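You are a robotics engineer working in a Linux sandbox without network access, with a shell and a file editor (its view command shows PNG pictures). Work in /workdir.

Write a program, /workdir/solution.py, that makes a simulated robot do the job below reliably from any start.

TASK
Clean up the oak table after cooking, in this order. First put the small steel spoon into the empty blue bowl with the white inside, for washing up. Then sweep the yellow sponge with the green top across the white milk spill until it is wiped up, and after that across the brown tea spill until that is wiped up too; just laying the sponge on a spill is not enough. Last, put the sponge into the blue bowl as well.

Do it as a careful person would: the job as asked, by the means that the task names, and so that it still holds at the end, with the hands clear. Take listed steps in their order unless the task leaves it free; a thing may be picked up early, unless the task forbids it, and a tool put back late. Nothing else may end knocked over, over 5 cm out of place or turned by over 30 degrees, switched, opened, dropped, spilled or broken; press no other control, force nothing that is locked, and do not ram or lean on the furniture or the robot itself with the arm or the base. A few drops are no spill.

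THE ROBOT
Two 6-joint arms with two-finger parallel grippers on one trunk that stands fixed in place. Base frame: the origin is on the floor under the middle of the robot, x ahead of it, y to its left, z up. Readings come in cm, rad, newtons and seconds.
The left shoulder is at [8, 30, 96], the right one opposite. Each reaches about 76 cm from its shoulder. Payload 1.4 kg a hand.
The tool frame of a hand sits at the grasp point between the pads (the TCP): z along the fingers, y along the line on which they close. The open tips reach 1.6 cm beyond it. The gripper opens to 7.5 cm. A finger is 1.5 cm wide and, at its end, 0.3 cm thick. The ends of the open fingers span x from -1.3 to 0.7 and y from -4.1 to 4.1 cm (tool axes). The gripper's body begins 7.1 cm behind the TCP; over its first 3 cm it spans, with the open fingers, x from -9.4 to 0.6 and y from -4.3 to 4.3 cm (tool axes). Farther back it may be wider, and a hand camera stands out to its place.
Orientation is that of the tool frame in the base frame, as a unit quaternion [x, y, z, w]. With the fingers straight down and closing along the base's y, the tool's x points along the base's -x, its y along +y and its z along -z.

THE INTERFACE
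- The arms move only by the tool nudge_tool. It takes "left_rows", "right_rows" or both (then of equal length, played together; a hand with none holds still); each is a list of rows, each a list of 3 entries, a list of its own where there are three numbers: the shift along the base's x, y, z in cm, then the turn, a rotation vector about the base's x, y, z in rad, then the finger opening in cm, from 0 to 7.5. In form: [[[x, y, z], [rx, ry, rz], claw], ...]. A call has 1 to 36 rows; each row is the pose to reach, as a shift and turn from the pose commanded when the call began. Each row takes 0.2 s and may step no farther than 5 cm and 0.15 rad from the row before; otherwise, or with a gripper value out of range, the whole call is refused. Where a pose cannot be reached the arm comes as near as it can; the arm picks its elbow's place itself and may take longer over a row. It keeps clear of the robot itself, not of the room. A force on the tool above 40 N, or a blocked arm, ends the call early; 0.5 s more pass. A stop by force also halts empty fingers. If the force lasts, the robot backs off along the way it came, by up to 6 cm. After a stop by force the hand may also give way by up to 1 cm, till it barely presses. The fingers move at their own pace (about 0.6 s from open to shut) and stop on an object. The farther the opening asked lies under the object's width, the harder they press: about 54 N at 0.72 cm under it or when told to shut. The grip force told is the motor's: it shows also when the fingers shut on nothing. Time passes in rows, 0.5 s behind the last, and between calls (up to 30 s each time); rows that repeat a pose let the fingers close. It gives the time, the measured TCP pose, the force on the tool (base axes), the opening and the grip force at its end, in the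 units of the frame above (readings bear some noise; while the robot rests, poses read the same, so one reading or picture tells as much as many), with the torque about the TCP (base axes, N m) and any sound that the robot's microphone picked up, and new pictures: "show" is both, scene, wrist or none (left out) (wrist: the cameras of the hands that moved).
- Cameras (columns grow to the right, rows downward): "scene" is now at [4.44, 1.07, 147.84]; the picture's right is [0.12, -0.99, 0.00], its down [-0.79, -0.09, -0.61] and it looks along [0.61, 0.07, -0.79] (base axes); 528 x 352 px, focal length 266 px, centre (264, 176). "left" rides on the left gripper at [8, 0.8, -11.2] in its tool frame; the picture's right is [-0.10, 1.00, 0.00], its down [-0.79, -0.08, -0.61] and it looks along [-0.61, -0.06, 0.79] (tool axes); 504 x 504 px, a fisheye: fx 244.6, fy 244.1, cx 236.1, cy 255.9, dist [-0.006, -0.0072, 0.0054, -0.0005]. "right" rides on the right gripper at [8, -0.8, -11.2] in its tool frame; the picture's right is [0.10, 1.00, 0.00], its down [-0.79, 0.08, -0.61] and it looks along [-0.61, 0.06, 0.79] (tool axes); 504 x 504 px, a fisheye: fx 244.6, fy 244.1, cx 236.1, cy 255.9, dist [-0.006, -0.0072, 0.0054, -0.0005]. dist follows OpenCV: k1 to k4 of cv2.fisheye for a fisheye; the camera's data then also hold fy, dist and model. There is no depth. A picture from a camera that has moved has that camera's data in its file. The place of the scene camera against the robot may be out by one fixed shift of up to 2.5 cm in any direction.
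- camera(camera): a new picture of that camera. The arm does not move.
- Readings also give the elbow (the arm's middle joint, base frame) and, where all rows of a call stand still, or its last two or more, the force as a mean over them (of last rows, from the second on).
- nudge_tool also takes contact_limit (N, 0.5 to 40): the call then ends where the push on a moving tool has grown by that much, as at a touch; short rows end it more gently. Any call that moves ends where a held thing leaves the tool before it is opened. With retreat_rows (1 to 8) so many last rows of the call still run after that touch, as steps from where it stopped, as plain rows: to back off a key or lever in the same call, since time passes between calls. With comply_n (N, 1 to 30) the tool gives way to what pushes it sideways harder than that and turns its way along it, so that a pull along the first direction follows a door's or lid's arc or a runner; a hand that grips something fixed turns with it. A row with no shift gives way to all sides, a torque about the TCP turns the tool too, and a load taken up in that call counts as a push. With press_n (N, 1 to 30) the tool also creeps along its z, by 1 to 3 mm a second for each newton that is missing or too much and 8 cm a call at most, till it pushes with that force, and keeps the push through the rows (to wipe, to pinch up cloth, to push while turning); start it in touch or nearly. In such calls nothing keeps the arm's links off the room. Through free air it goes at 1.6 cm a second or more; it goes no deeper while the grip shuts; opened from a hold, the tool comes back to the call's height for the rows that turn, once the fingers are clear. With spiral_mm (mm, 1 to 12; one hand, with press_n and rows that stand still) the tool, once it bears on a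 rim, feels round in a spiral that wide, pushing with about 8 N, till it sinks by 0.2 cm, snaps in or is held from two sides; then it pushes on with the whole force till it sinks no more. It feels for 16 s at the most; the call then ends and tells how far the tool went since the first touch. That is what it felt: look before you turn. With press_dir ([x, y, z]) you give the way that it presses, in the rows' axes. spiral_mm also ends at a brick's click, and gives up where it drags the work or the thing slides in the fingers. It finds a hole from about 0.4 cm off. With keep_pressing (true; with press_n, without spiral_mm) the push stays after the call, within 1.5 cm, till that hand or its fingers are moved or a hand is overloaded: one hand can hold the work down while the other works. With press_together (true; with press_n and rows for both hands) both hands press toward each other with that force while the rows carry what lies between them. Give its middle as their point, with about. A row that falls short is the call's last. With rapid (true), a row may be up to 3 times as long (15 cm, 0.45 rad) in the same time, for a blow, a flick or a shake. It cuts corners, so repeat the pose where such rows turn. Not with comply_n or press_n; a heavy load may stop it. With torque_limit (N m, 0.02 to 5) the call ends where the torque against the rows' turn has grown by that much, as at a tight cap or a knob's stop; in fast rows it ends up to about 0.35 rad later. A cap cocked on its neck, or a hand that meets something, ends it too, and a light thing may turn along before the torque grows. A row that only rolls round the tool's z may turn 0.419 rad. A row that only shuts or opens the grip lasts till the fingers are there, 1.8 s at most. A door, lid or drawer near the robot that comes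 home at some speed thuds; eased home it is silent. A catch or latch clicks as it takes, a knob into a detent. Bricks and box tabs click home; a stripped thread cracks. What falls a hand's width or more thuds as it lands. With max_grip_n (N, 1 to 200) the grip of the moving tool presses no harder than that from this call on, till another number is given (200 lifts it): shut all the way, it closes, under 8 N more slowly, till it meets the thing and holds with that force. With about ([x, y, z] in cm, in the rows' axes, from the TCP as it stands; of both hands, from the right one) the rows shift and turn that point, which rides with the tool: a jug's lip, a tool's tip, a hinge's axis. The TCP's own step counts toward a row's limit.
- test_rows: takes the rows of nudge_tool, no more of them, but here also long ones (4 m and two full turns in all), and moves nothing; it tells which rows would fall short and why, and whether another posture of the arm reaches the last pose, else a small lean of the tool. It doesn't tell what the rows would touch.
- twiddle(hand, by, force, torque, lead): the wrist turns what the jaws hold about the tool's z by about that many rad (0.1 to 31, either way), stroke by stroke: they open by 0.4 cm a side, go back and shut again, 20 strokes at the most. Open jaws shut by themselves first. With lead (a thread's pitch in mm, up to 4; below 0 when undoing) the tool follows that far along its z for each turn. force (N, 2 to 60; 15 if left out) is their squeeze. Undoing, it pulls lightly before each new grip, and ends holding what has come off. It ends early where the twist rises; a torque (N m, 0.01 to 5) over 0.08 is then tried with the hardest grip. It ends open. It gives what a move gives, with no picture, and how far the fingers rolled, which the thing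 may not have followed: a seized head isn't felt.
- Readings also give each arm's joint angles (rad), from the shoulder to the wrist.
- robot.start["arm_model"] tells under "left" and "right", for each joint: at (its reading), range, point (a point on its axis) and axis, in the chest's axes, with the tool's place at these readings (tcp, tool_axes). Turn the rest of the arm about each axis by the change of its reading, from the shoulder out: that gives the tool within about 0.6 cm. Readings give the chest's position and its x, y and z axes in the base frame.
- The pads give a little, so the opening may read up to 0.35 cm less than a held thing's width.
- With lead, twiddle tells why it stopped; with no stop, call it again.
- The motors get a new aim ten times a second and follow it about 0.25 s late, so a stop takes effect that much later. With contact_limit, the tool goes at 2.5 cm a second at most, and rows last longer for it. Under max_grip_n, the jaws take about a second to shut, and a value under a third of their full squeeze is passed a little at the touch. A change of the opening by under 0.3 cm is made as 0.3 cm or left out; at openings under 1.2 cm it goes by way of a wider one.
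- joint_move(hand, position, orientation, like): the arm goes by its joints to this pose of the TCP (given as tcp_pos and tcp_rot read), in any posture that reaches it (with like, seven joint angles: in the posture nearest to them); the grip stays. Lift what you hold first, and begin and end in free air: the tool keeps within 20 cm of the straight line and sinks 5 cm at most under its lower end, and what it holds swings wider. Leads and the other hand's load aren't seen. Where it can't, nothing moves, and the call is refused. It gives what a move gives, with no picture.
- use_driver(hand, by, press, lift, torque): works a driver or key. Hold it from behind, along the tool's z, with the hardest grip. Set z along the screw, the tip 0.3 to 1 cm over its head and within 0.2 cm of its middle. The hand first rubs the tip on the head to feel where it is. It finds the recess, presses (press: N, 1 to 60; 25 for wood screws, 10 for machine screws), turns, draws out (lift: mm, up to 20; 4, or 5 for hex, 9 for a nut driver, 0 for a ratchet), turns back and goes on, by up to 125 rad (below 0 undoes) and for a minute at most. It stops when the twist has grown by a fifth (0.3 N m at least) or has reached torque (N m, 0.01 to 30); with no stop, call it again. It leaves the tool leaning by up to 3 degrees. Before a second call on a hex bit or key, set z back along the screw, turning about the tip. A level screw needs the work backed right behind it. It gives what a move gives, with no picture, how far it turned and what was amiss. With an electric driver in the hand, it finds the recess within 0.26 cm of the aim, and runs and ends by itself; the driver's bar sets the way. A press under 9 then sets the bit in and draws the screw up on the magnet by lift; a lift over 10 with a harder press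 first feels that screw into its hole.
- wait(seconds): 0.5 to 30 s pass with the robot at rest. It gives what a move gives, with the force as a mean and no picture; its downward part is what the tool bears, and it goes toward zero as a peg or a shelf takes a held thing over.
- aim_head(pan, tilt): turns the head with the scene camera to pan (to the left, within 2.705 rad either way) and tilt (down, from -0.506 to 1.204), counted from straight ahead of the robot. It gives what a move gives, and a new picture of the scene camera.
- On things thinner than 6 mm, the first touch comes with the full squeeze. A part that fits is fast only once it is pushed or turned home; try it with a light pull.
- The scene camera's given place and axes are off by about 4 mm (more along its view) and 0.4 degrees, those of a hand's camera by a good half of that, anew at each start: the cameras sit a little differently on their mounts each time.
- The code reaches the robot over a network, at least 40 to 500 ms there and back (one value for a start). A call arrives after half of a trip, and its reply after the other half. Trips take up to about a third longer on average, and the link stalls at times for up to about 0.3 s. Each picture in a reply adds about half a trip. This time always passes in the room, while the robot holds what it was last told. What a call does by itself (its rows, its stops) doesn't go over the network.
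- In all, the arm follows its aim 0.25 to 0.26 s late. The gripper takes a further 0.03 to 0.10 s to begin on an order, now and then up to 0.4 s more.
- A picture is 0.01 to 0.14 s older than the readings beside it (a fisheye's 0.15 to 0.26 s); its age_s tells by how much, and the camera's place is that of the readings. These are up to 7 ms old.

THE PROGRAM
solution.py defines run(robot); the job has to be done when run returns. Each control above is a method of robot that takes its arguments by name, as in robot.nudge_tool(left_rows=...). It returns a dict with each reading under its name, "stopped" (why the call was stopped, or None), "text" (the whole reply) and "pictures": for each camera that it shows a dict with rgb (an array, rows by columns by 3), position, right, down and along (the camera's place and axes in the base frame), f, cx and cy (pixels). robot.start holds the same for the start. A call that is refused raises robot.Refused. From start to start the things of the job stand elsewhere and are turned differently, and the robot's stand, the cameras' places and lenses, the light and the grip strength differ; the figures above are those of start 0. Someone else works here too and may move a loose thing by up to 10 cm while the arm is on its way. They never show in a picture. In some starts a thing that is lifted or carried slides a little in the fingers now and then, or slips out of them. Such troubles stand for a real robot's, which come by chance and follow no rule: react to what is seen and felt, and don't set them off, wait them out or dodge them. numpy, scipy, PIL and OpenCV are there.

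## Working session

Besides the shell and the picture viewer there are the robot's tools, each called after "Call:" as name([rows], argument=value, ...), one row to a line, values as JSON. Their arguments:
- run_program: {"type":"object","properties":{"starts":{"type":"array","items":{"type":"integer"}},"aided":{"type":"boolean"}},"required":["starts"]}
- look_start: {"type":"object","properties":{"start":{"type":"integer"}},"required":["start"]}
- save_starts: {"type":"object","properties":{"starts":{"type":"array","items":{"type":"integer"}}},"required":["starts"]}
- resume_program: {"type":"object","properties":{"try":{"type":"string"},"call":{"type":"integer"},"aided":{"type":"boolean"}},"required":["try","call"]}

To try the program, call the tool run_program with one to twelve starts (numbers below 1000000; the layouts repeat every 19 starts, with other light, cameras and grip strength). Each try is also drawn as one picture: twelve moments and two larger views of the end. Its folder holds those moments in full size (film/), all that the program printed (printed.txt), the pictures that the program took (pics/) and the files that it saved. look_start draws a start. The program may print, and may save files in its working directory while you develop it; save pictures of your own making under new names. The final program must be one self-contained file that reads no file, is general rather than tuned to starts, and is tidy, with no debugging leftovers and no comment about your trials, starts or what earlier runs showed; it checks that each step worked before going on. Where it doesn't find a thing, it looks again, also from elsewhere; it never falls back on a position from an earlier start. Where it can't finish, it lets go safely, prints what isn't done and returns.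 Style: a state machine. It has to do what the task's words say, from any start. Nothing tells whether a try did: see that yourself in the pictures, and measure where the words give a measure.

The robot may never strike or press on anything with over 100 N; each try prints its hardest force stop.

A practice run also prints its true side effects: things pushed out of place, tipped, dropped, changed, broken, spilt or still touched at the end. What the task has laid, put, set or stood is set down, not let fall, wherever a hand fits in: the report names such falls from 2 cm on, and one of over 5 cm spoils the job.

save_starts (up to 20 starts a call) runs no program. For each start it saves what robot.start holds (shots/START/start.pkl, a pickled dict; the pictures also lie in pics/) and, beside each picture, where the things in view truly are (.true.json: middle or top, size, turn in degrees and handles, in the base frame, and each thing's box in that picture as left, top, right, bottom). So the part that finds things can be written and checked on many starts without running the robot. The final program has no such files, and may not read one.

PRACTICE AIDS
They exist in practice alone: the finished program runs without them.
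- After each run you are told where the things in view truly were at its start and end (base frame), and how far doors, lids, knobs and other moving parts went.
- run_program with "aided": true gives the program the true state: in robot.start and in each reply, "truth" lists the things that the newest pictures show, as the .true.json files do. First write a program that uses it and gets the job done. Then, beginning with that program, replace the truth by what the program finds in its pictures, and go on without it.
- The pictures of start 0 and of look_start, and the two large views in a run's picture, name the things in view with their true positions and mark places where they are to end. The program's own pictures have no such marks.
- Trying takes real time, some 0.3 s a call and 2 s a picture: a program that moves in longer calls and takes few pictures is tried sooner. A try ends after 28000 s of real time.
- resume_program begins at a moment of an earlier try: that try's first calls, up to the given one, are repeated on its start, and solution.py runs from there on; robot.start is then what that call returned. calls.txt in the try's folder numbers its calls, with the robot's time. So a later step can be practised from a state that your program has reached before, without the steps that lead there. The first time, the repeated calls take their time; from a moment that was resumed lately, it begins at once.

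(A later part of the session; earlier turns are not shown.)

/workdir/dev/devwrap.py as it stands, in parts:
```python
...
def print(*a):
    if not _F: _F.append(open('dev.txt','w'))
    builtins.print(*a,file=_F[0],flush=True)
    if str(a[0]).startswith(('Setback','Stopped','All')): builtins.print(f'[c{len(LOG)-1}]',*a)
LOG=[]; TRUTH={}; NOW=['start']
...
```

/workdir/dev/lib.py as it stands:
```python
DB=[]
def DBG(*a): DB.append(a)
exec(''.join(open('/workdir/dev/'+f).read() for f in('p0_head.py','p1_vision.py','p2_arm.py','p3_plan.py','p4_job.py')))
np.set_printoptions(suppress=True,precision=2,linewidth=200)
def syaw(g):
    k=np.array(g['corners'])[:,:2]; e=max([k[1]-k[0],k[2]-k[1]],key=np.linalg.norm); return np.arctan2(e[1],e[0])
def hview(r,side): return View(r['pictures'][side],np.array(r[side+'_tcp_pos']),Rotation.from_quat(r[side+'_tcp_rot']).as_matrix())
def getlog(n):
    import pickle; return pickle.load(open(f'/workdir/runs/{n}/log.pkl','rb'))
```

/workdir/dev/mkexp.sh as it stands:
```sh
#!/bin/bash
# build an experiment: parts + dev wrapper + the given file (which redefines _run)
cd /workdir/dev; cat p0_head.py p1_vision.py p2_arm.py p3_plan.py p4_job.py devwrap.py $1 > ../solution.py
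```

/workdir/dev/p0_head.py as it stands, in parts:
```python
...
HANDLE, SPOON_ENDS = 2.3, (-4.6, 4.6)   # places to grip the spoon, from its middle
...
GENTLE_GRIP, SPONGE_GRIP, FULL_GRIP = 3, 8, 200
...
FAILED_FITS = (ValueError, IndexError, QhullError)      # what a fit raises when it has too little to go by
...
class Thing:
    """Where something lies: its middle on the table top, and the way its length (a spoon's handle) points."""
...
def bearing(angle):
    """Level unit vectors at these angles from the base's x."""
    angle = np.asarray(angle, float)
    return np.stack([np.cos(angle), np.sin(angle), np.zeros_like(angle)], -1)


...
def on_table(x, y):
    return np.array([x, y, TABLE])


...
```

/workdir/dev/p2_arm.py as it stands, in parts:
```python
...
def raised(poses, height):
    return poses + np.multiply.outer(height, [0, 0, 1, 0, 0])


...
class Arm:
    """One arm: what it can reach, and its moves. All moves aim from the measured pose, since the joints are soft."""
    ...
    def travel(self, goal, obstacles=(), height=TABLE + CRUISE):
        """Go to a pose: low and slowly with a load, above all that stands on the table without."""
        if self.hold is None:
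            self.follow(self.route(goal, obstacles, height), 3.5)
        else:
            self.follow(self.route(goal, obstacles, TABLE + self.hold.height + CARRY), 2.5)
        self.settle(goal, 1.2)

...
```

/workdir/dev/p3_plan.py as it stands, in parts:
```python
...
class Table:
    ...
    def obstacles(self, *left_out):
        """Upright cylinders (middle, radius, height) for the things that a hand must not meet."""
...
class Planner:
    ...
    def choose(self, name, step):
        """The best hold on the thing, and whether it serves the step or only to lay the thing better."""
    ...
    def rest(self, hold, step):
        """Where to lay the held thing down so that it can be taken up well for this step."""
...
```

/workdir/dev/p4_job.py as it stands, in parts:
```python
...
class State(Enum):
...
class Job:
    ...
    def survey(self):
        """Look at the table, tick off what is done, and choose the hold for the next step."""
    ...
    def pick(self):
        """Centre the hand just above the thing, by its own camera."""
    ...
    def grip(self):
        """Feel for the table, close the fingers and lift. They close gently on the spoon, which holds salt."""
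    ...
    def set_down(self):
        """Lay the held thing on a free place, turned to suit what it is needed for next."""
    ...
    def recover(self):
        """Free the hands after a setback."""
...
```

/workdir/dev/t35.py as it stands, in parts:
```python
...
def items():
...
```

```bash
cd /workdir; grep -v "^  spills\|^  seen bowl\|^  seen sponge" runs/048_start112/dev.txt | cut -c1-150 | sed -n 1,135p
```

```text
STATE survey call 0 None
    c1 t4.1 l n17 d[-11.9  14.9  14.4] -> [ 28.13  45.01 102.68] h29 l16 F[1.3, 0.3, 0.0] j1.72 op7.5 g0.1  
    c2 t7.2 r n12 d[ -2.7 -14.7  14.5] -> [ 27.97 -44.96 102.61] h-29 l17 F[-2.4, 1.8, -4.9] j1.73 op7.5 g0.0  
  # bowl score 1.0 6.8
  # changed 0.0
  # spoon score 0.89
  # milk score 0.99 0.28
  # tea score 0.59 0.14
  seen spoon [ 63.3 -12. ] -1   err [ 1.2 -1. ] z85.6
  hold spoon right turn 0.0 lean 45 along 2.3 skew 0.0 Hold False
STATE pick call 3 spoon
    c4 t17.8 r n25 d[34.8 33.  -7.3] -> [ 62.8  -12.24  94.7 ] h-1 l45 F[4.6, 0.9, 0.6] j0.95 op7.5 g0.0  
  # spoon score 0.67
  # look spoon [ 61.73 -10.4 ] -2.15 tilt 0.25 rise -1.15 sag 1.15 misfit 1.24
  look c5 spoon moved 2.2 err [-0.37  0.6 ] z85.6
    c6 t22.5 r n3 d[ 1.2  1.8 -1.1] -> [ 63.95 -10.52  94.85] h-2 l47 F[-10.0, -4.8, -2.8] j0.86 op7.5 g0.1  
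    c7 t23.8 r n3 d[ 0.1  0.  -2.4] -> [ 64.05 -10.34  92.91] h-2 l46 F[-3.8, -1.9, 0.0] j0.85 op7.5 g0.0  
  # spoon score 0.61
  # look spoon [ 61.67 -10.7 ] 356.78 tilt 4.79 rise 0.23 sag 1.15 misfit 1.01
  look c8 spoon moved 0.3 err [-0.43  0.3 ] z85.6
    c9 t29.4 r n5 d[0 0 0] -> [ 64.06 -10.31  92.86] h-3 l45 F[-7.1, -3.9, -1.4] j0.84 op4.51 g0.1  
    c10 t30.6 r n2 d[-0.1 -0.5 -0.4] -> [ 63.91 -10.61  91.99] h-3 l45 F[4.0, 0.5, 0.5] j0.87 op4.51 g0.0  
STATE grip call 10 spoon
    c11 t31.7 r n2 d[ 0.1 -0.2 -1.5] -> [ 63.91 -10.72  89.9 ] h-3 l45 F[6.9, 3.0, 0.5] j0.95 op4.51 g0.0  
    c12 t32.7 r n1 d[ 0.1 -0.1 -0.9] -> [ 63.81 -10.93  88.59] h-3 l45 F[11.2, 5.1, -0.4] j1.03 op4.51 g0.1  
    c13 t35.0 r n8 P d[0 0 0] -> [ 63.92 -10.95  87.36] h-3 l46 F[3.0, 2.0, 3.4] j1.08 op4.49 g0.0  
    c14 t40.3 r n12 d[0 0 0] -> [ 64.01 -10.98  87.35] h-4 l46 F[-2.1, -0.9, 0.9] j1.09 op1.29 g6.4  
    c15 t43.4 r n12 d[0 0 0] -> [ 64.01 -11.    87.35] h-4 l46 F[-3.2, -1.6, 0.0] j1.09 op1.29 g6.8  
    c16 t44.7 r n3 d[0.  0.  3.2] -> [ 63.78 -11.07  89.1 ] h-3 l45 F[0.0, 0.2, -2.3] j1.01 op1.29 g6.2  
STATE set_down call 16 spoon
    c17 t47.0 r n8 d[-15.1   4.4   0.8] -> [54.99 -8.19 90.23] h-1 l45 F[-0.3, -0.1, -0.5] j1.49 op0.07 g0.2 stopped in row 5 (right hand): the held t
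Setback: the right hand was stopped: stopped in row 5 (right hand): the held thing left the tool; the commanded pose is now the measured one.
STATE recover call 17 spoon
    c18 t48.1 r n2 d[0.  0.  1.2] -> [54.84 -8.21 90.72] h-1 l44 F[-2.0, -2.2, -3.2] j1.47 op0.07 g0.2  
STATE set_down call 18 spoon
    c19 t49.7 r n4 d[-6.2  1.5 -0.9] -> [48.81 -6.71 90.18] h0 l45 F[3.1, 1.7, 0.1] j1.75 op0.07 g0.1  
    c20 t50.8 r n2 d[-0.1  0.  -1. ] -> [48.81 -6.64 89.76] h0 l46 F[3.8, 2.8, 1.5] j1.78 op0.07 g0.0  
    c21 t52.0 r n2 d[-0.1 -0.1 -1.6] -> [48.73 -6.63 88.69] h0 l46 F[-0.2, 0.4, 2.6] j1.81 op0.07 g0.1  
    c22 t54.3 r n8 P d[0 0 0] -> [48.75 -6.61 87.21] h0 l46 F[-1.9, -0.9, 4.1] j1.83 op0.07 g0.0  
    c23 t56.6 r n5 d[0 0 0] -> [48.85 -7.07 87.43] h-0 l46 F[0.1, -0.2, 1.2] j1.83 op4.53 g0.0  
    c24 t58.7 r n7 d[0. 0. 6.] -> [48.56 -6.85 91.23] h-0 l45 F[1.7, 0.0, -2.8] j1.72 op4.53 g0.0  
STATE survey call 24 spoon
    c25 t63.0 r n18 d[-20.6 -38.2  12.5] -> [ 28.   -44.97 104.31] h-29 l17 F[0.4, 1.0, -2.3] j1.66 op4.53 g0.1  
  # bowl score 1.0 6.8
  # changed 0.0
  # spoon score 0.86
  seen spoon [ 61.5 -11.4] 2   err [ 1. -1.] z85.6
  hold spoon right turn 0.0 lean 45 along 2.3 skew 0.0 Hold False
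STATE pick call 26 spoon
    c27 t71.1 r n18 d[31.3 34.9 -9. ] -> [ 59.32 -10.05  96.27] h2 l46 F[0.6, 0.3, 0.8] j1.19 op7.5 g0.0  
  # spoon score 0.76
  # look spoon [59.95 -9.74] -0.1 tilt 3.27 rise -0.37 sag 0.0 misfit 1.69
  look c28 spoon moved 0.4 err [-0.55  0.66] z85.6
    c29 t74.8 r n4 d[ 2.9  0.3 -1.7] -> [62.15 -9.42 94.4 ] h0 l45 F[-13.2, -5.1, -2.8] j0.96 op7.5 g0.1  
    c30 t75.9 r n2 d[ 0.1 -0.3 -1.4] -> [62.29 -9.84 93.35] h-0 l45 F[-5.1, -0.6, 0.1] j0.99 op7.5 g0.0  
    c31 t77.2 r n3 d[-0.   0.1 -2. ] -> [62.33 -9.75 91.47] h-0 l46 F[0.1, -0.5, 3.2] j1.06 op7.5 g0.1  
  # spoon score 0.82
  # look spoon [59.96 -9.87] -0.18 tilt 2.32 rise -0.74 sag 0.0 misfit 1.88
  look c32 spoon moved 0.1 err [-0.54  0.53] z85.6
    c33 t81.4 r n5 d[0 0 0] -> [62.32 -9.76 91.43] h-0 l45 F[-0.7, -0.7, 1.4] j1.06 op4.51 g0.1  
STATE grip call 33 spoon
    c34 t82.6 r n2 d[-0.1 -0.1 -1.8] -> [62.41 -9.75 89.64] h-0 l46 F[5.9, 2.5, 2.0] j1.12 op4.51 g0.0  
    c35 t83.7 r n2 d[-0.2 -0.1 -1.8] -> [62.22 -9.97 87.79] h-0 l45 F[0.4, 0.3, 1.8] j1.16 op4.51 g0.1  
    c36 t86.0 r n8 P d[0 0 0] -> [62.3  -9.93 87.29] h-0 l45 F[1.9, 2.0, 5.8] j1.17 op4.49 g0.0  
    c37 t91.3 r n12 d[0 0 0] -> [62.55 -9.86 87.26] h-0 l46 F[-1.1, 0.6, 3.9] j1.19 op1.29 g5.4  
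    c38 t94.4 r n12 d[0 0 0] -> [62.55 -9.85 87.26] h-0 l46 F[-5.0, -1.2, 2.2] j1.19 op1.27 g10.3  
    c39 t95.8 r n3 d[0.  0.  3.2] -> [ 61.91 -10.16  87.97] h-0 l44 F[-2.0, -0.5, -2.9] j1.14 op1.27 g10.5  
    c40 t97.1 r n3 d[0. 0. 2.] -> [ 61.88 -10.07  89.44] h-0 l43 F[-6.6, -3.7, -3.1] j1.08 op1.29 g10.2  
STATE set_down call 40 spoon
    c41 t99.5 r n7 d[-13.2   3.5   0.4] -> [49.02 -6.71 90.61] h0 l45 F[-0.2, -0.5, 0.3] j1.74 op0.0 g12.5 stopped in row 7 (right hand): the held thi
Setback: the spoon slipped out of the right hand.
STATE recover call 41 spoon
    c42 t101.6 r n5 d[0 0 0] -> [49.03 -6.73 90.62] h0 l45 F[-1.4, -1.0, 0.3] j1.74 op4.55 g0.1  
    c43 t103.8 r n7 d[0. 0. 6.] -> [48.99 -6.76 95.79] h0 l44 F[-0.3, -0.9, -2.0] j1.57 op4.55 g0.1  
STATE survey call 43 spoon
    c44 t107.9 r n17 d[-21.  -38.2   7.9] -> [ 27.96 -44.95 104.26] h-29 l18 F[-0.2, 1.3, -3.4] j1.67 op4.55 g0.1  
  # bowl score 1.0 6.8
  # changed 0.0
  # spoon score 0.79
  seen spoon [ 54.7 -10.3] 1   err [ 1.2 -1.2] z85.6
  hold spoon right turn 0.0 lean 30 along 2.3 skew 0.0 Hold False
STATE pick call 45 spoon
    c46 t116.3 r n23 d[ 25.4  36.1 -11. ] -> [53.44 -8.91 92.86] h1 l30 F[8.5, 3.7, 1.5] j1.09 op7.5 g0.1  
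  # spoon score 0.73
  # look spoon [53.17 -8.51] -0.88 tilt 1.07 rise -0.76 sag 0.0 misfit 2.2
  look c47 spoon moved 0.4 err [-0.33  0.59] z85.6
    c48 t119.5 r n3 d[ 2.   0.4 -1.8] -> [55.29 -8.29 92.05] h-0 l31 F[-11.6, -6.5, -2.9] j1.00 op7.5 g0.1  
    c49 t120.8 r n3 d[ 0.2 -0.3 -2.8] -> [55.65 -8.54 89.73] h-1 l31 F[-9.5, -4.0, -1.1] j1.05 op7.5 g0.0  
  # spoon score 0.76
  # look spoon [53.37 -8.67] 358.8 tilt 2.35 rise -0.34 sag 0.0 misfit 1.89
  look c50 spoon moved 0.3 err [-0.13  0.43] z85.6
    c51 t124.7 r n5 d[0 0 0] -> [55.69 -8.56 89.7 ] h-1 l31 F[0.7, 1.0, 1.6] j1.06 op4.51 g0.0  
STATE grip call 51 spoon
    c52 t125.8 r n2 d[-0.  -0.2 -1.9] -> [55.78 -8.6  88.09] h-1 l30 F[1.7, 0.7, 2.3] j1.08 op4.51 g0.0  
    c53 t128.1 r n8 P d[0 0 0] -> [55.73 -8.6  87.18] h-1 l30 F[3.9, 3.0, 5.2] j1.11 op4.51 g0.0  
    c54 t133.4 r n12 d[0 0 0] -> [55.92 -8.68 87.18] h-2 l31 F[4.1, 1.7, 4.2] j1.12 op1.31 g6.9  
    c55 t136.5 r n12 d[0 0 0] -> [55.92 -8.68 87.18] h-1 l31 F[2.5, 2.4, 4.3] j1.12 op1.31 g7.2  
    c56 t137.8 r n3 d[0.  0.  3.2] -> [55.72 -8.81 89.17] h-2 l30 F[-10.1, -4.2, -1.2] j1.04 op1.33 g0.1  
STATE set_down call 56 spoon
    c57 t139.1 r n5 d[-7.   2.3  0.5] -> [54.72 -8.42 89.1 ] h-1 l29 F[2.9, 1.9, -0.2] j1.08 op0.0 g0.1 stopped in row 2 (right hand): the held thing 
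Setback: the spoon slipped out of the right hand.
STATE recover call 57 spoon
    c58 t141.0 r n5 d[0 0 0] -> [54.81 -8.48 89.2 ] h-2 l29 F[-5.0, -2.3, -1.2] j1.07 op4.49 g0.0  
    c59 t143.1 r n7 d[0. 0. 6.] -> [54.8  -8.53 95.48] h-2 l30 F[2.7, 1.3, 2.2] j0.81 op4.49 g0.0  
STATE survey call 59 spoon
    c60 t149.8 r n30 d[-26.8 -36.5   8.1] -> [ 28.   -44.98 102.54] h-28 l16 F[0.1, 1.8, -1.6] j1.72 op4.49 g0.1  
  # bowl score 1.0 6.8
  # changed 0.0
  # spoon score 0.79
  seen spoon [ 54.5  -10.39] 1   err [ 1.   -1.19] z85.6
  hold spoon right turn 0.0 lean 30 along 2.3 skew 0.0 Hold False
STATE pick call 61 spoon
    c62 t157.7 r n22 d[25.2 36.1 -9.2] -> [53.48 -8.89 93.08] h1 l30 F[7.3, 3.1, 1.8] j1.09 op7.47 g0.1  
  # spoon score 0.74
  # look spoon [53.   -8.59] 358.84 tilt 1.32 rise -0.88 sag 0.0 misfit 1.97
  look c63 spoon moved 0.3 err [-0.5   0.61] z85.6
    c64 t160.7 r n3 d[ 1.8  0.3 -1.9] -> [54.96 -8.52 92.15] h-1 l31 F[-7.6, -4.2, -2.8] j1.03 op7.47 g0.0  
    c65 t162.0 r n3 d[ 0.3 -0.1 -2.9] -> [55.35 -8.46 89.7 ] h-1 l31 F[-9.8, -4.0, -0.9] j1.08 op7.47 g0.1  
  # spoon score 0.76
  # look spoon [53.17 -8.81] 358.55 tilt 2.64 rise -0.33 sag 0.0 misfit 2.28
  look c66 spoon moved 0.3 err [-0.33  0.39] z85.6
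    c67 t166.0 r n5 d[0 0 0] -> [55.41 -8.52 89.53] h-1 l31 F[-5.8, -2.8, -0.7] j1.07 op4.49 g0.1  
    c68 t167.1 r n2 d[ 0.1 -0.3 -0.2] -> [55.54 -8.91 89.39] h-2 l30 F[-6.2, -1.9, 0.2] j1.07 op4.49 g0.0  
STATE grip call 68 spoon
    c69 t168.2 r n2 d[-0.1  0.  -1.6] -> [55.53 -8.92 87.93] h-2 l30 F[0.7, 0.9, 0.8] j1.12 op4.49 g0.1  
    c70 t170.5 r n8 P d[0 0 0] -> [55.54 -8.95 87.15] h-2 l31 F[1.7, 2.9, 6.0] j1.15 op4.46 g0.0  
    c71 t175.8 r n12 d[0 0 0] -> [55.68 -9.01 87.19] h-2 l31 F[1.6, 1.5, 4.3] j1.16 op1.31 g6.4  
    c72 t178.9 r n12 d[0 0 0] -> [55.68 -9.01 87.19] h-2 l31 F[1.8, 1.4, 3.9] j1.16 op1.31 g6.1  
    c73 t180.2 r n3 d[0.  0.  3.2] -> [55.32 -9.2  88.54] h-2 l30 F[-3.5, -2.2, -2.2] j1.10 op1.31 g5.8  
    c74 t181.3 r n2 d[0.  0.  1.3] -> [55.37 -9.16 90.01] h-2 l30 F[-2.8, -1.3, -1.8] j1.04 op1.31 g6.5  
STATE set_down call 74 spoon
    c75 t182.9 r n4 d[-6.5  2.7 -0.4] -> [48.99 -6.48 89.47] h0 l29 F[5.8, 3.1, 0.2] j1.38 op1.31 g5.9  
    c76 t184.0 r n2 d[-0.1  0.  -1.5] -> [48.87 -6.52 88.1 ] h0 l30 F[7.9, 3.7, 0.9] j1.45 op1.31 g6.3  
    c77 t186.4 r n8 P d[0 0 0] -> [48.88 -6.49 87.21] h0 l31 F[3.2, 1.1, 4.9] j1.49 op1.29 g6.2  
    c78 t188.3 r n5 d[0 0 0] -> [48.87 -7.44 87.27] h-1 l31 F[0.7, -1.4, 3.9] j1.49 op4.46 g0.1  
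```

```bash
cd /workdir/dev; cat > t61.py <<'E'
from lib import *
import sys
L=getlog(sys.argv[1]); first=True
for i,(tag,r) in enumerate(L):
    t=[x for x in r.get('truth') or [] if x['name']=='steel spice spoon']
    if not t: continue
    t=t[0]
    if first: print(t); first=False
    if tag in('grip','set_down','over_bowl','stow') and r['right_opening']<2:
        R=Rotation.from_quat(r['right_tcp_rot']).as_matrix(); c=np.array(t['centre']); p=np.array(r['right_tcp_pos'])
        print(i,tag,r['time_s'],'c',c,'rel',c-p,'tool',(c-p)@R,'size',t.get('size'),'op',r['right_opening'],'g',r['right_finger_force'],[v for k,v in r.items() if 'sound' in k or 'hear' in k])
E
python3 t61.py 048_start112; python3 t61.py 048_start74 | tail -22
```

```text
{'name': 'steel spice spoon', 'centre': [62.1, -11.0, 85.6], 'size': [14.0, 3.3, 1.3], 'yaw': -2.0, 'tilt': 0, 'foot_top_z': [85.0, 86.3], 'handles': [[64.6, -11.1, 85.7]]}
14 grip 40.3 c [ 62.1 -11.2  85.6] rel [-1.91 -0.22 -1.75] tool [ 2.57 -0.35 -0.16] size [14.0, 3.3, 1.3] op 1.29 g 6.4 []
15 grip 43.4 c [ 62.1 -11.2  85.6] rel [-1.91 -0.2  -1.75] tool [ 2.57 -0.33 -0.16] size [14.0, 3.3, 1.3] op 1.29 g 6.8 []
16 grip 44.7 c [ 61.9 -11.3  86.7] rel [-1.88 -0.23 -2.4 ] tool [ 3.01 -0.34  0.38] size [14.0, 3.3, 1.3] op 1.29 g 6.2 []
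17 set_down 47.0 c [ 60.5 -10.4  85.6] rel [ 5.51 -2.21 -4.63] tool [-0.66 -2.07  7.21] size [14.0, 3.3, 1.3] op 0.07 g 0.2 []
19 set_down 49.7 c [ 60.5 -10.4  85.6] rel [11.69 -3.69 -4.58] tool [-4.99 -3.69 11.52] size [14.0, 3.3, 1.3] op 0.07 g 0.1 []
20 set_down 50.8 c [ 60.5 -10.4  85.6] rel [11.69 -3.76 -4.16] tool [-5.19 -3.81 11.26] size [14.0, 3.3, 1.3] op 0.07 g 0.0 []
21 set_down 52.0 c [ 60.5 -10.4  85.6] rel [11.77 -3.77 -3.09] tool [-5.95 -3.84 10.59] size [14.0, 3.3, 1.3] op 0.07 g 0.1 []
22 set_down 54.3 c [ 60.5 -10.4  85.6] rel [11.75 -3.79 -1.61] tool [-7.   -3.83  9.56] size [14.0, 3.3, 1.3] op 0.07 g 0.0 []
37 grip 91.3 c [ 60.6 -10.3  85.6] rel [-1.95 -0.44 -1.66] tool [ 2.54 -0.46 -0.26] size [14.0, 3.3, 1.3] op 1.29 g 5.4 []
38 grip 94.4 c [ 60.6 -10.3  85.6] rel [-1.95 -0.45 -1.66] tool [ 2.54 -0.47 -0.26] size [14.0, 3.3, 1.3] op 1.27 g 10.3 []
39 grip 95.8 c [ 59.9 -10.6  86. ] rel [-2.01 -0.44 -1.97] tool [ 2.82 -0.43  0.03] size [14.0, 3.3, 1.3] op 1.27 g 10.5 []
40 grip 97.1 c [ 59.9 -10.6  86.9] rel [-1.98 -0.53 -2.54] tool [ 3.19 -0.5   0.49] size [14.0, 3.3, 1.3] op 1.29 g 10.2 []
41 set_down 99.5 c [53.5 -9.  85.7] rel [ 4.48 -2.29 -4.91] tool [ 0.31 -2.31  6.63] size [14.0, 3.3, 1.3] op 0.0 g 12.5 []
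54 grip 133.4 c [53.6 -9.1 85.6] rel [-2.32 -0.42 -1.58] tool [ 2.79 -0.48  0.17] size [14.0, 3.3, 1.3] op 1.31 g 6.9 []
55 grip 136.5 c [53.6 -9.1 85.6] rel [-2.32 -0.42 -1.58] tool [ 2.79 -0.49  0.17] size [14.0, 3.3, 1.3] op 1.31 g 7.2 []
56 grip 137.8 c [53.5 -9.2 85.7] rel [-2.22 -0.39 -3.47] tool [ 3.65 -0.43  1.91] size [14.0, 3.3, 1.3] op 1.33 g 0.1 []
57 set_down 139.1 c [53.5 -9.2 85.6] rel [-1.22 -0.78 -3.5 ] tool [ 2.76 -0.79  2.47] size [14.0, 3.3, 1.3] op 0.0 g 0.1 []
71 grip 175.8 c [53.5 -9.4 85.6] rel [-2.18 -0.39 -1.59] tool [ 2.68 -0.46  0.24] size [14.0, 3.3, 1.3] op 1.31 g 6.4 []
72 grip 178.9 c [53.5 -9.4 85.6] rel [-2.18 -0.39 -1.59] tool [ 2.68 -0.46  0.24] size [14.0, 3.3, 1.3] op 1.31 g 6.1 []
73 grip 180.2 c [53.1 -9.5 86.4] rel [-2.22 -0.3  -2.14] tool [ 2.98 -0.36  0.76] size [14.0, 3.3, 1.3] op 1.31 g 5.8 []
74 grip 181.3 c [53.3 -9.5 87.4] rel [-2.07 -0.34 -2.61] tool [ 3.08 -0.39  1.24] size [14.0, 3.3, 1.3] op 1.31 g 6.5 []
75 set_down 182.9 c [47.  -7.1 87. ] rel [-1.99 -0.62 -2.47] tool [ 2.94 -0.62  1.19] size [14.0, 3.3, 1.3] op 1.31 g 5.9 []
76 set_down 184.0 c [46.8 -7.2 86.1] rel [-2.07 -0.68 -2.  ] tool [ 2.8  -0.67  0.68] size [14.0, 3.3, 1.3] op 1.31 g 6.3 []
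77 set_down 186.4 c [46.8 -7.2 85.6] rel [-2.08 -0.71 -1.61] tool [ 2.61 -0.71  0.3 ] size [14.0, 3.3, 1.3] op 1.29 g 6.2 []
91 grip 220.1 c [46.8 -7.4 85.6] rel [-2.11 -0.49 -1.41] tool [ 2.47 -0.49  0.58] size [14.0, 3.3, 1.3] op 1.27 g 6.8 []
92 grip 223.2 c [46.8 -7.4 85.6] rel [-2.11 -0.49 -1.41] tool [ 2.47 -0.49  0.58] size [14.0, 3.3, 1.3] op 1.27 g 6.2 []
93 grip 224.6 c [46.5 -7.5 86.5] rel [-2.13 -0.35 -1.97] tool [ 2.67 -0.33  1.15] size [14.0, 3.3, 1.3] op 1.27 g 6.8 []
94 grip 225.7 c [46.7 -7.5 87.3] rel [-1.96 -0.35 -2.38] tool [ 2.64 -0.32  1.6 ] size [14.0, 3.3, 1.3] op 1.27 g 6.0 []
95 over_bowl 227.6 c [48.6 -9.1 85.7] rel [ -1.66   2.62 -10.82] tool [5.02 2.66 9.72] size [14.0, 3.3, 1.3] op 0.0 g 0.0 []
108 grip 261.5 c [48.7 -9.4 85.6] rel [-2.9  -0.52 -1.42] tool [ 3.2  -0.61  0.31] size [14.0, 3.3, 1.3] op 1.31 g 6.1 []
109 grip 264.6 c [48.7 -9.4 85.6] rel [-2.9  -0.52 -1.42] tool [ 3.2  -0.61  0.31] size [14.0, 3.3, 1.3] op 1.31 g 6.3 []
110 grip 265.9 c [48.3 -9.6 87.4] rel [-3.   -0.47 -1.42] tool [ 3.29 -0.55  0.33] size [14.0, 3.3, 1.3] op 1.31 g 5.8 []
111 over_bowl 269.6 c [ 49.  -24.7  97.4] rel [-2.94 -0.66 -1.24] tool [ 3.25 -0.15  0.21] size [14.0, 3.3, 1.3] op 1.31 g 6.8 []
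112 over_bowl 271.1 c [ 49.4 -24.9  97.6] rel [-2.51 -0.55 -2.21] tool [ 3.37 -0.11  0.34] size [14.0, 3.3, 1.3] op 1.31 g 6.7 []
{'name': 'steel spice spoon', 'centre': [62.1, -11.0, 85.6], 'size': [14.0, 3.3, 1.3], 'yaw': -2.0, 'tilt': 0, 'foot_top_z': [85.0, 86.3], 'handles': [[64.6, -11.1, 85.7]]}
16 grip 39.5 c [ 62.1 -11.1  85.6] rel [-3.1  -0.43 -1.79] tool [ 3.42 -0.59 -0.97] size [14.0, 3.3, 1.3] op 1.3 g 6.6 []
17 grip 42.5 c [ 62.1 -11.1  85.6] rel [-3.1  -0.43 -1.79] tool [ 3.42 -0.59 -0.97] size [14.0, 3.3, 1.3] op 1.3 g 6.5 []
18 grip 44.0 c [ 61.7 -11.3  87.4] rel [-3.21 -0.34 -1.78] tool [ 3.52 -0.49 -0.97] size [14.0, 3.3, 1.3] op 1.3 g 6.5 []
19 set_down 46.3 c [46.9 -9.2 88.4] rel [-3.05 -0.65 -1.65] tool [ 3.33 -0.62 -0.98] size [14.0, 3.3, 1.3] op 1.3 g 6.8 []
20 set_down 47.3 c [46.9 -9.3 87.3] rel [-3.08 -0.52 -1.77] tool [ 3.4  -0.54 -1.01] size [14.0, 3.3, 1.3] op 1.3 g 6.9 []
21 set_down 49.5 c [47.1 -9.2 85.6] rel [-3.04 -0.45 -1.66] tool [ 3.28 -0.48 -1.1 ] size [14.0, 3.3, 1.3] op 1.3 g 6.5 []
35 grip 82.7 c [47.3 -9.5 85.6] rel [-3.27 -0.43 -1.41] tool [ 3.56 -0.45  0.12] size [14.0, 3.3, 1.3] op 1.33 g 6.2 []
36 grip 85.7 c [47.3 -9.5 85.6] rel [-3.27 -0.43 -1.41] tool [ 3.56 -0.45  0.12] size [14.0, 3.3, 1.3] op 1.33 g 6.2 []
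37 grip 86.9 c [46.8 -9.7 87.3] rel [-3.25 -0.38 -1.32] tool [ 3.5  -0.38  0.15] size [14.0, 3.3, 1.3] op 1.33 g 5.9 []
38 grip 87.8 c [46.8 -9.7 88.3] rel [-3.29 -0.41 -1.32] tool [ 3.54 -0.41  0.15] size [14.0, 3.3, 1.3] op 1.33 g 6.6 []
39 over_bowl 91.3 c [ 50.2 -25.1  98.7] rel [-3.24 -0.67 -1.42] tool [ 3.6  -0.12  0.14] size [14.0, 3.3, 1.3] op 1.33 g 5.7 []
40 over_bowl 93.5 c [ 55.2 -24.2  90.7] rel [ 1.93  0.31 -7.81] tool [ 2.68 -0.07  7.59] size [14.0, 3.3, 1.3] op 0.0 g 36.0 []Traceback (most recent call last):
  File "/workdir/dev/t61.py", line 9, in <module>
    if tag in('grip','set_down','over_bowl','stow') and r['right_opening']<2:
                                                        ~^^^^^^^^^^^^^^^^^
KeyError: 'right_opening'
```

```bash
cd /workdir/dev; cat > x1.py <<'E'


CFG=[FULL_GRIP]
_sf=Arm.set_fingers
def set_fingers(self,opening,force=FULL_GRIP):
    if opening==0.0 and force==FULL_GRIP: force=CFG[0]
    return _sf(self,opening,force)
Arm.set_fingers=set_fingers
def _run(robot):
    global HANDLE
    j=Job(robot); t=j.table
    combos=[(2.3,200),(0.3,25),(2.3,25),(0.3,200)]
    k0=int(abs(robot.start['right_tcp_pos'][0])*100)%4
    need=True; fails=0
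    for n in range(8):
        HANDLE,CFG[0]=combos[(n+k0)%4]
        try:
            j.attempts.clear(); j.planner.failed.clear()
            if need:
                j.survey()
                if j.purpose!='spoon': return
            j.hold,j.serves=j.planner.choose('spoon','spoon')
            j.serves=False; need=True
            j.pick()
            print('CYCLE',n,HANDLE,CFG[0],len(LOG),j.hold.arm.side,round(j.hold.turn,1),round(j.hold.lean,2),j.hold.along)
            j.grip()
            arm=j.hold.arm; goal=j.planner.rest(j.hold,'spoon')
            NOW[0]='carry'
            mid=raised(goal,10); mid[:2]+=(arm.base[:2]-mid[:2])*0.12+[0,4*(-1)**n]; mid[3]+=0.4*(-1)**n
            arm.travel(mid,t.obstacles('spoon'))
            j.set_down()
            h=j.hold; t.close['spoon']=Thing(on_table(*(goal[:3]+h.ahead*bearing(goal[3]))[:2]),goal[3]-h.turn)
            t.calibrate=lambda name: None
            need=False
        except (Setback,*FAILED_FITS) as e:
            print('Setback',n,HANDLE,CFG[0],str(e)[:50])
            try:
                if j.recover() is State.SET_DOWN: j.set_down()
            except Setback as e: return
        except Stuck as e:
            print('Stopped',e); return
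E
./mkexp.sh x1.py
```

```text
(no output)
```

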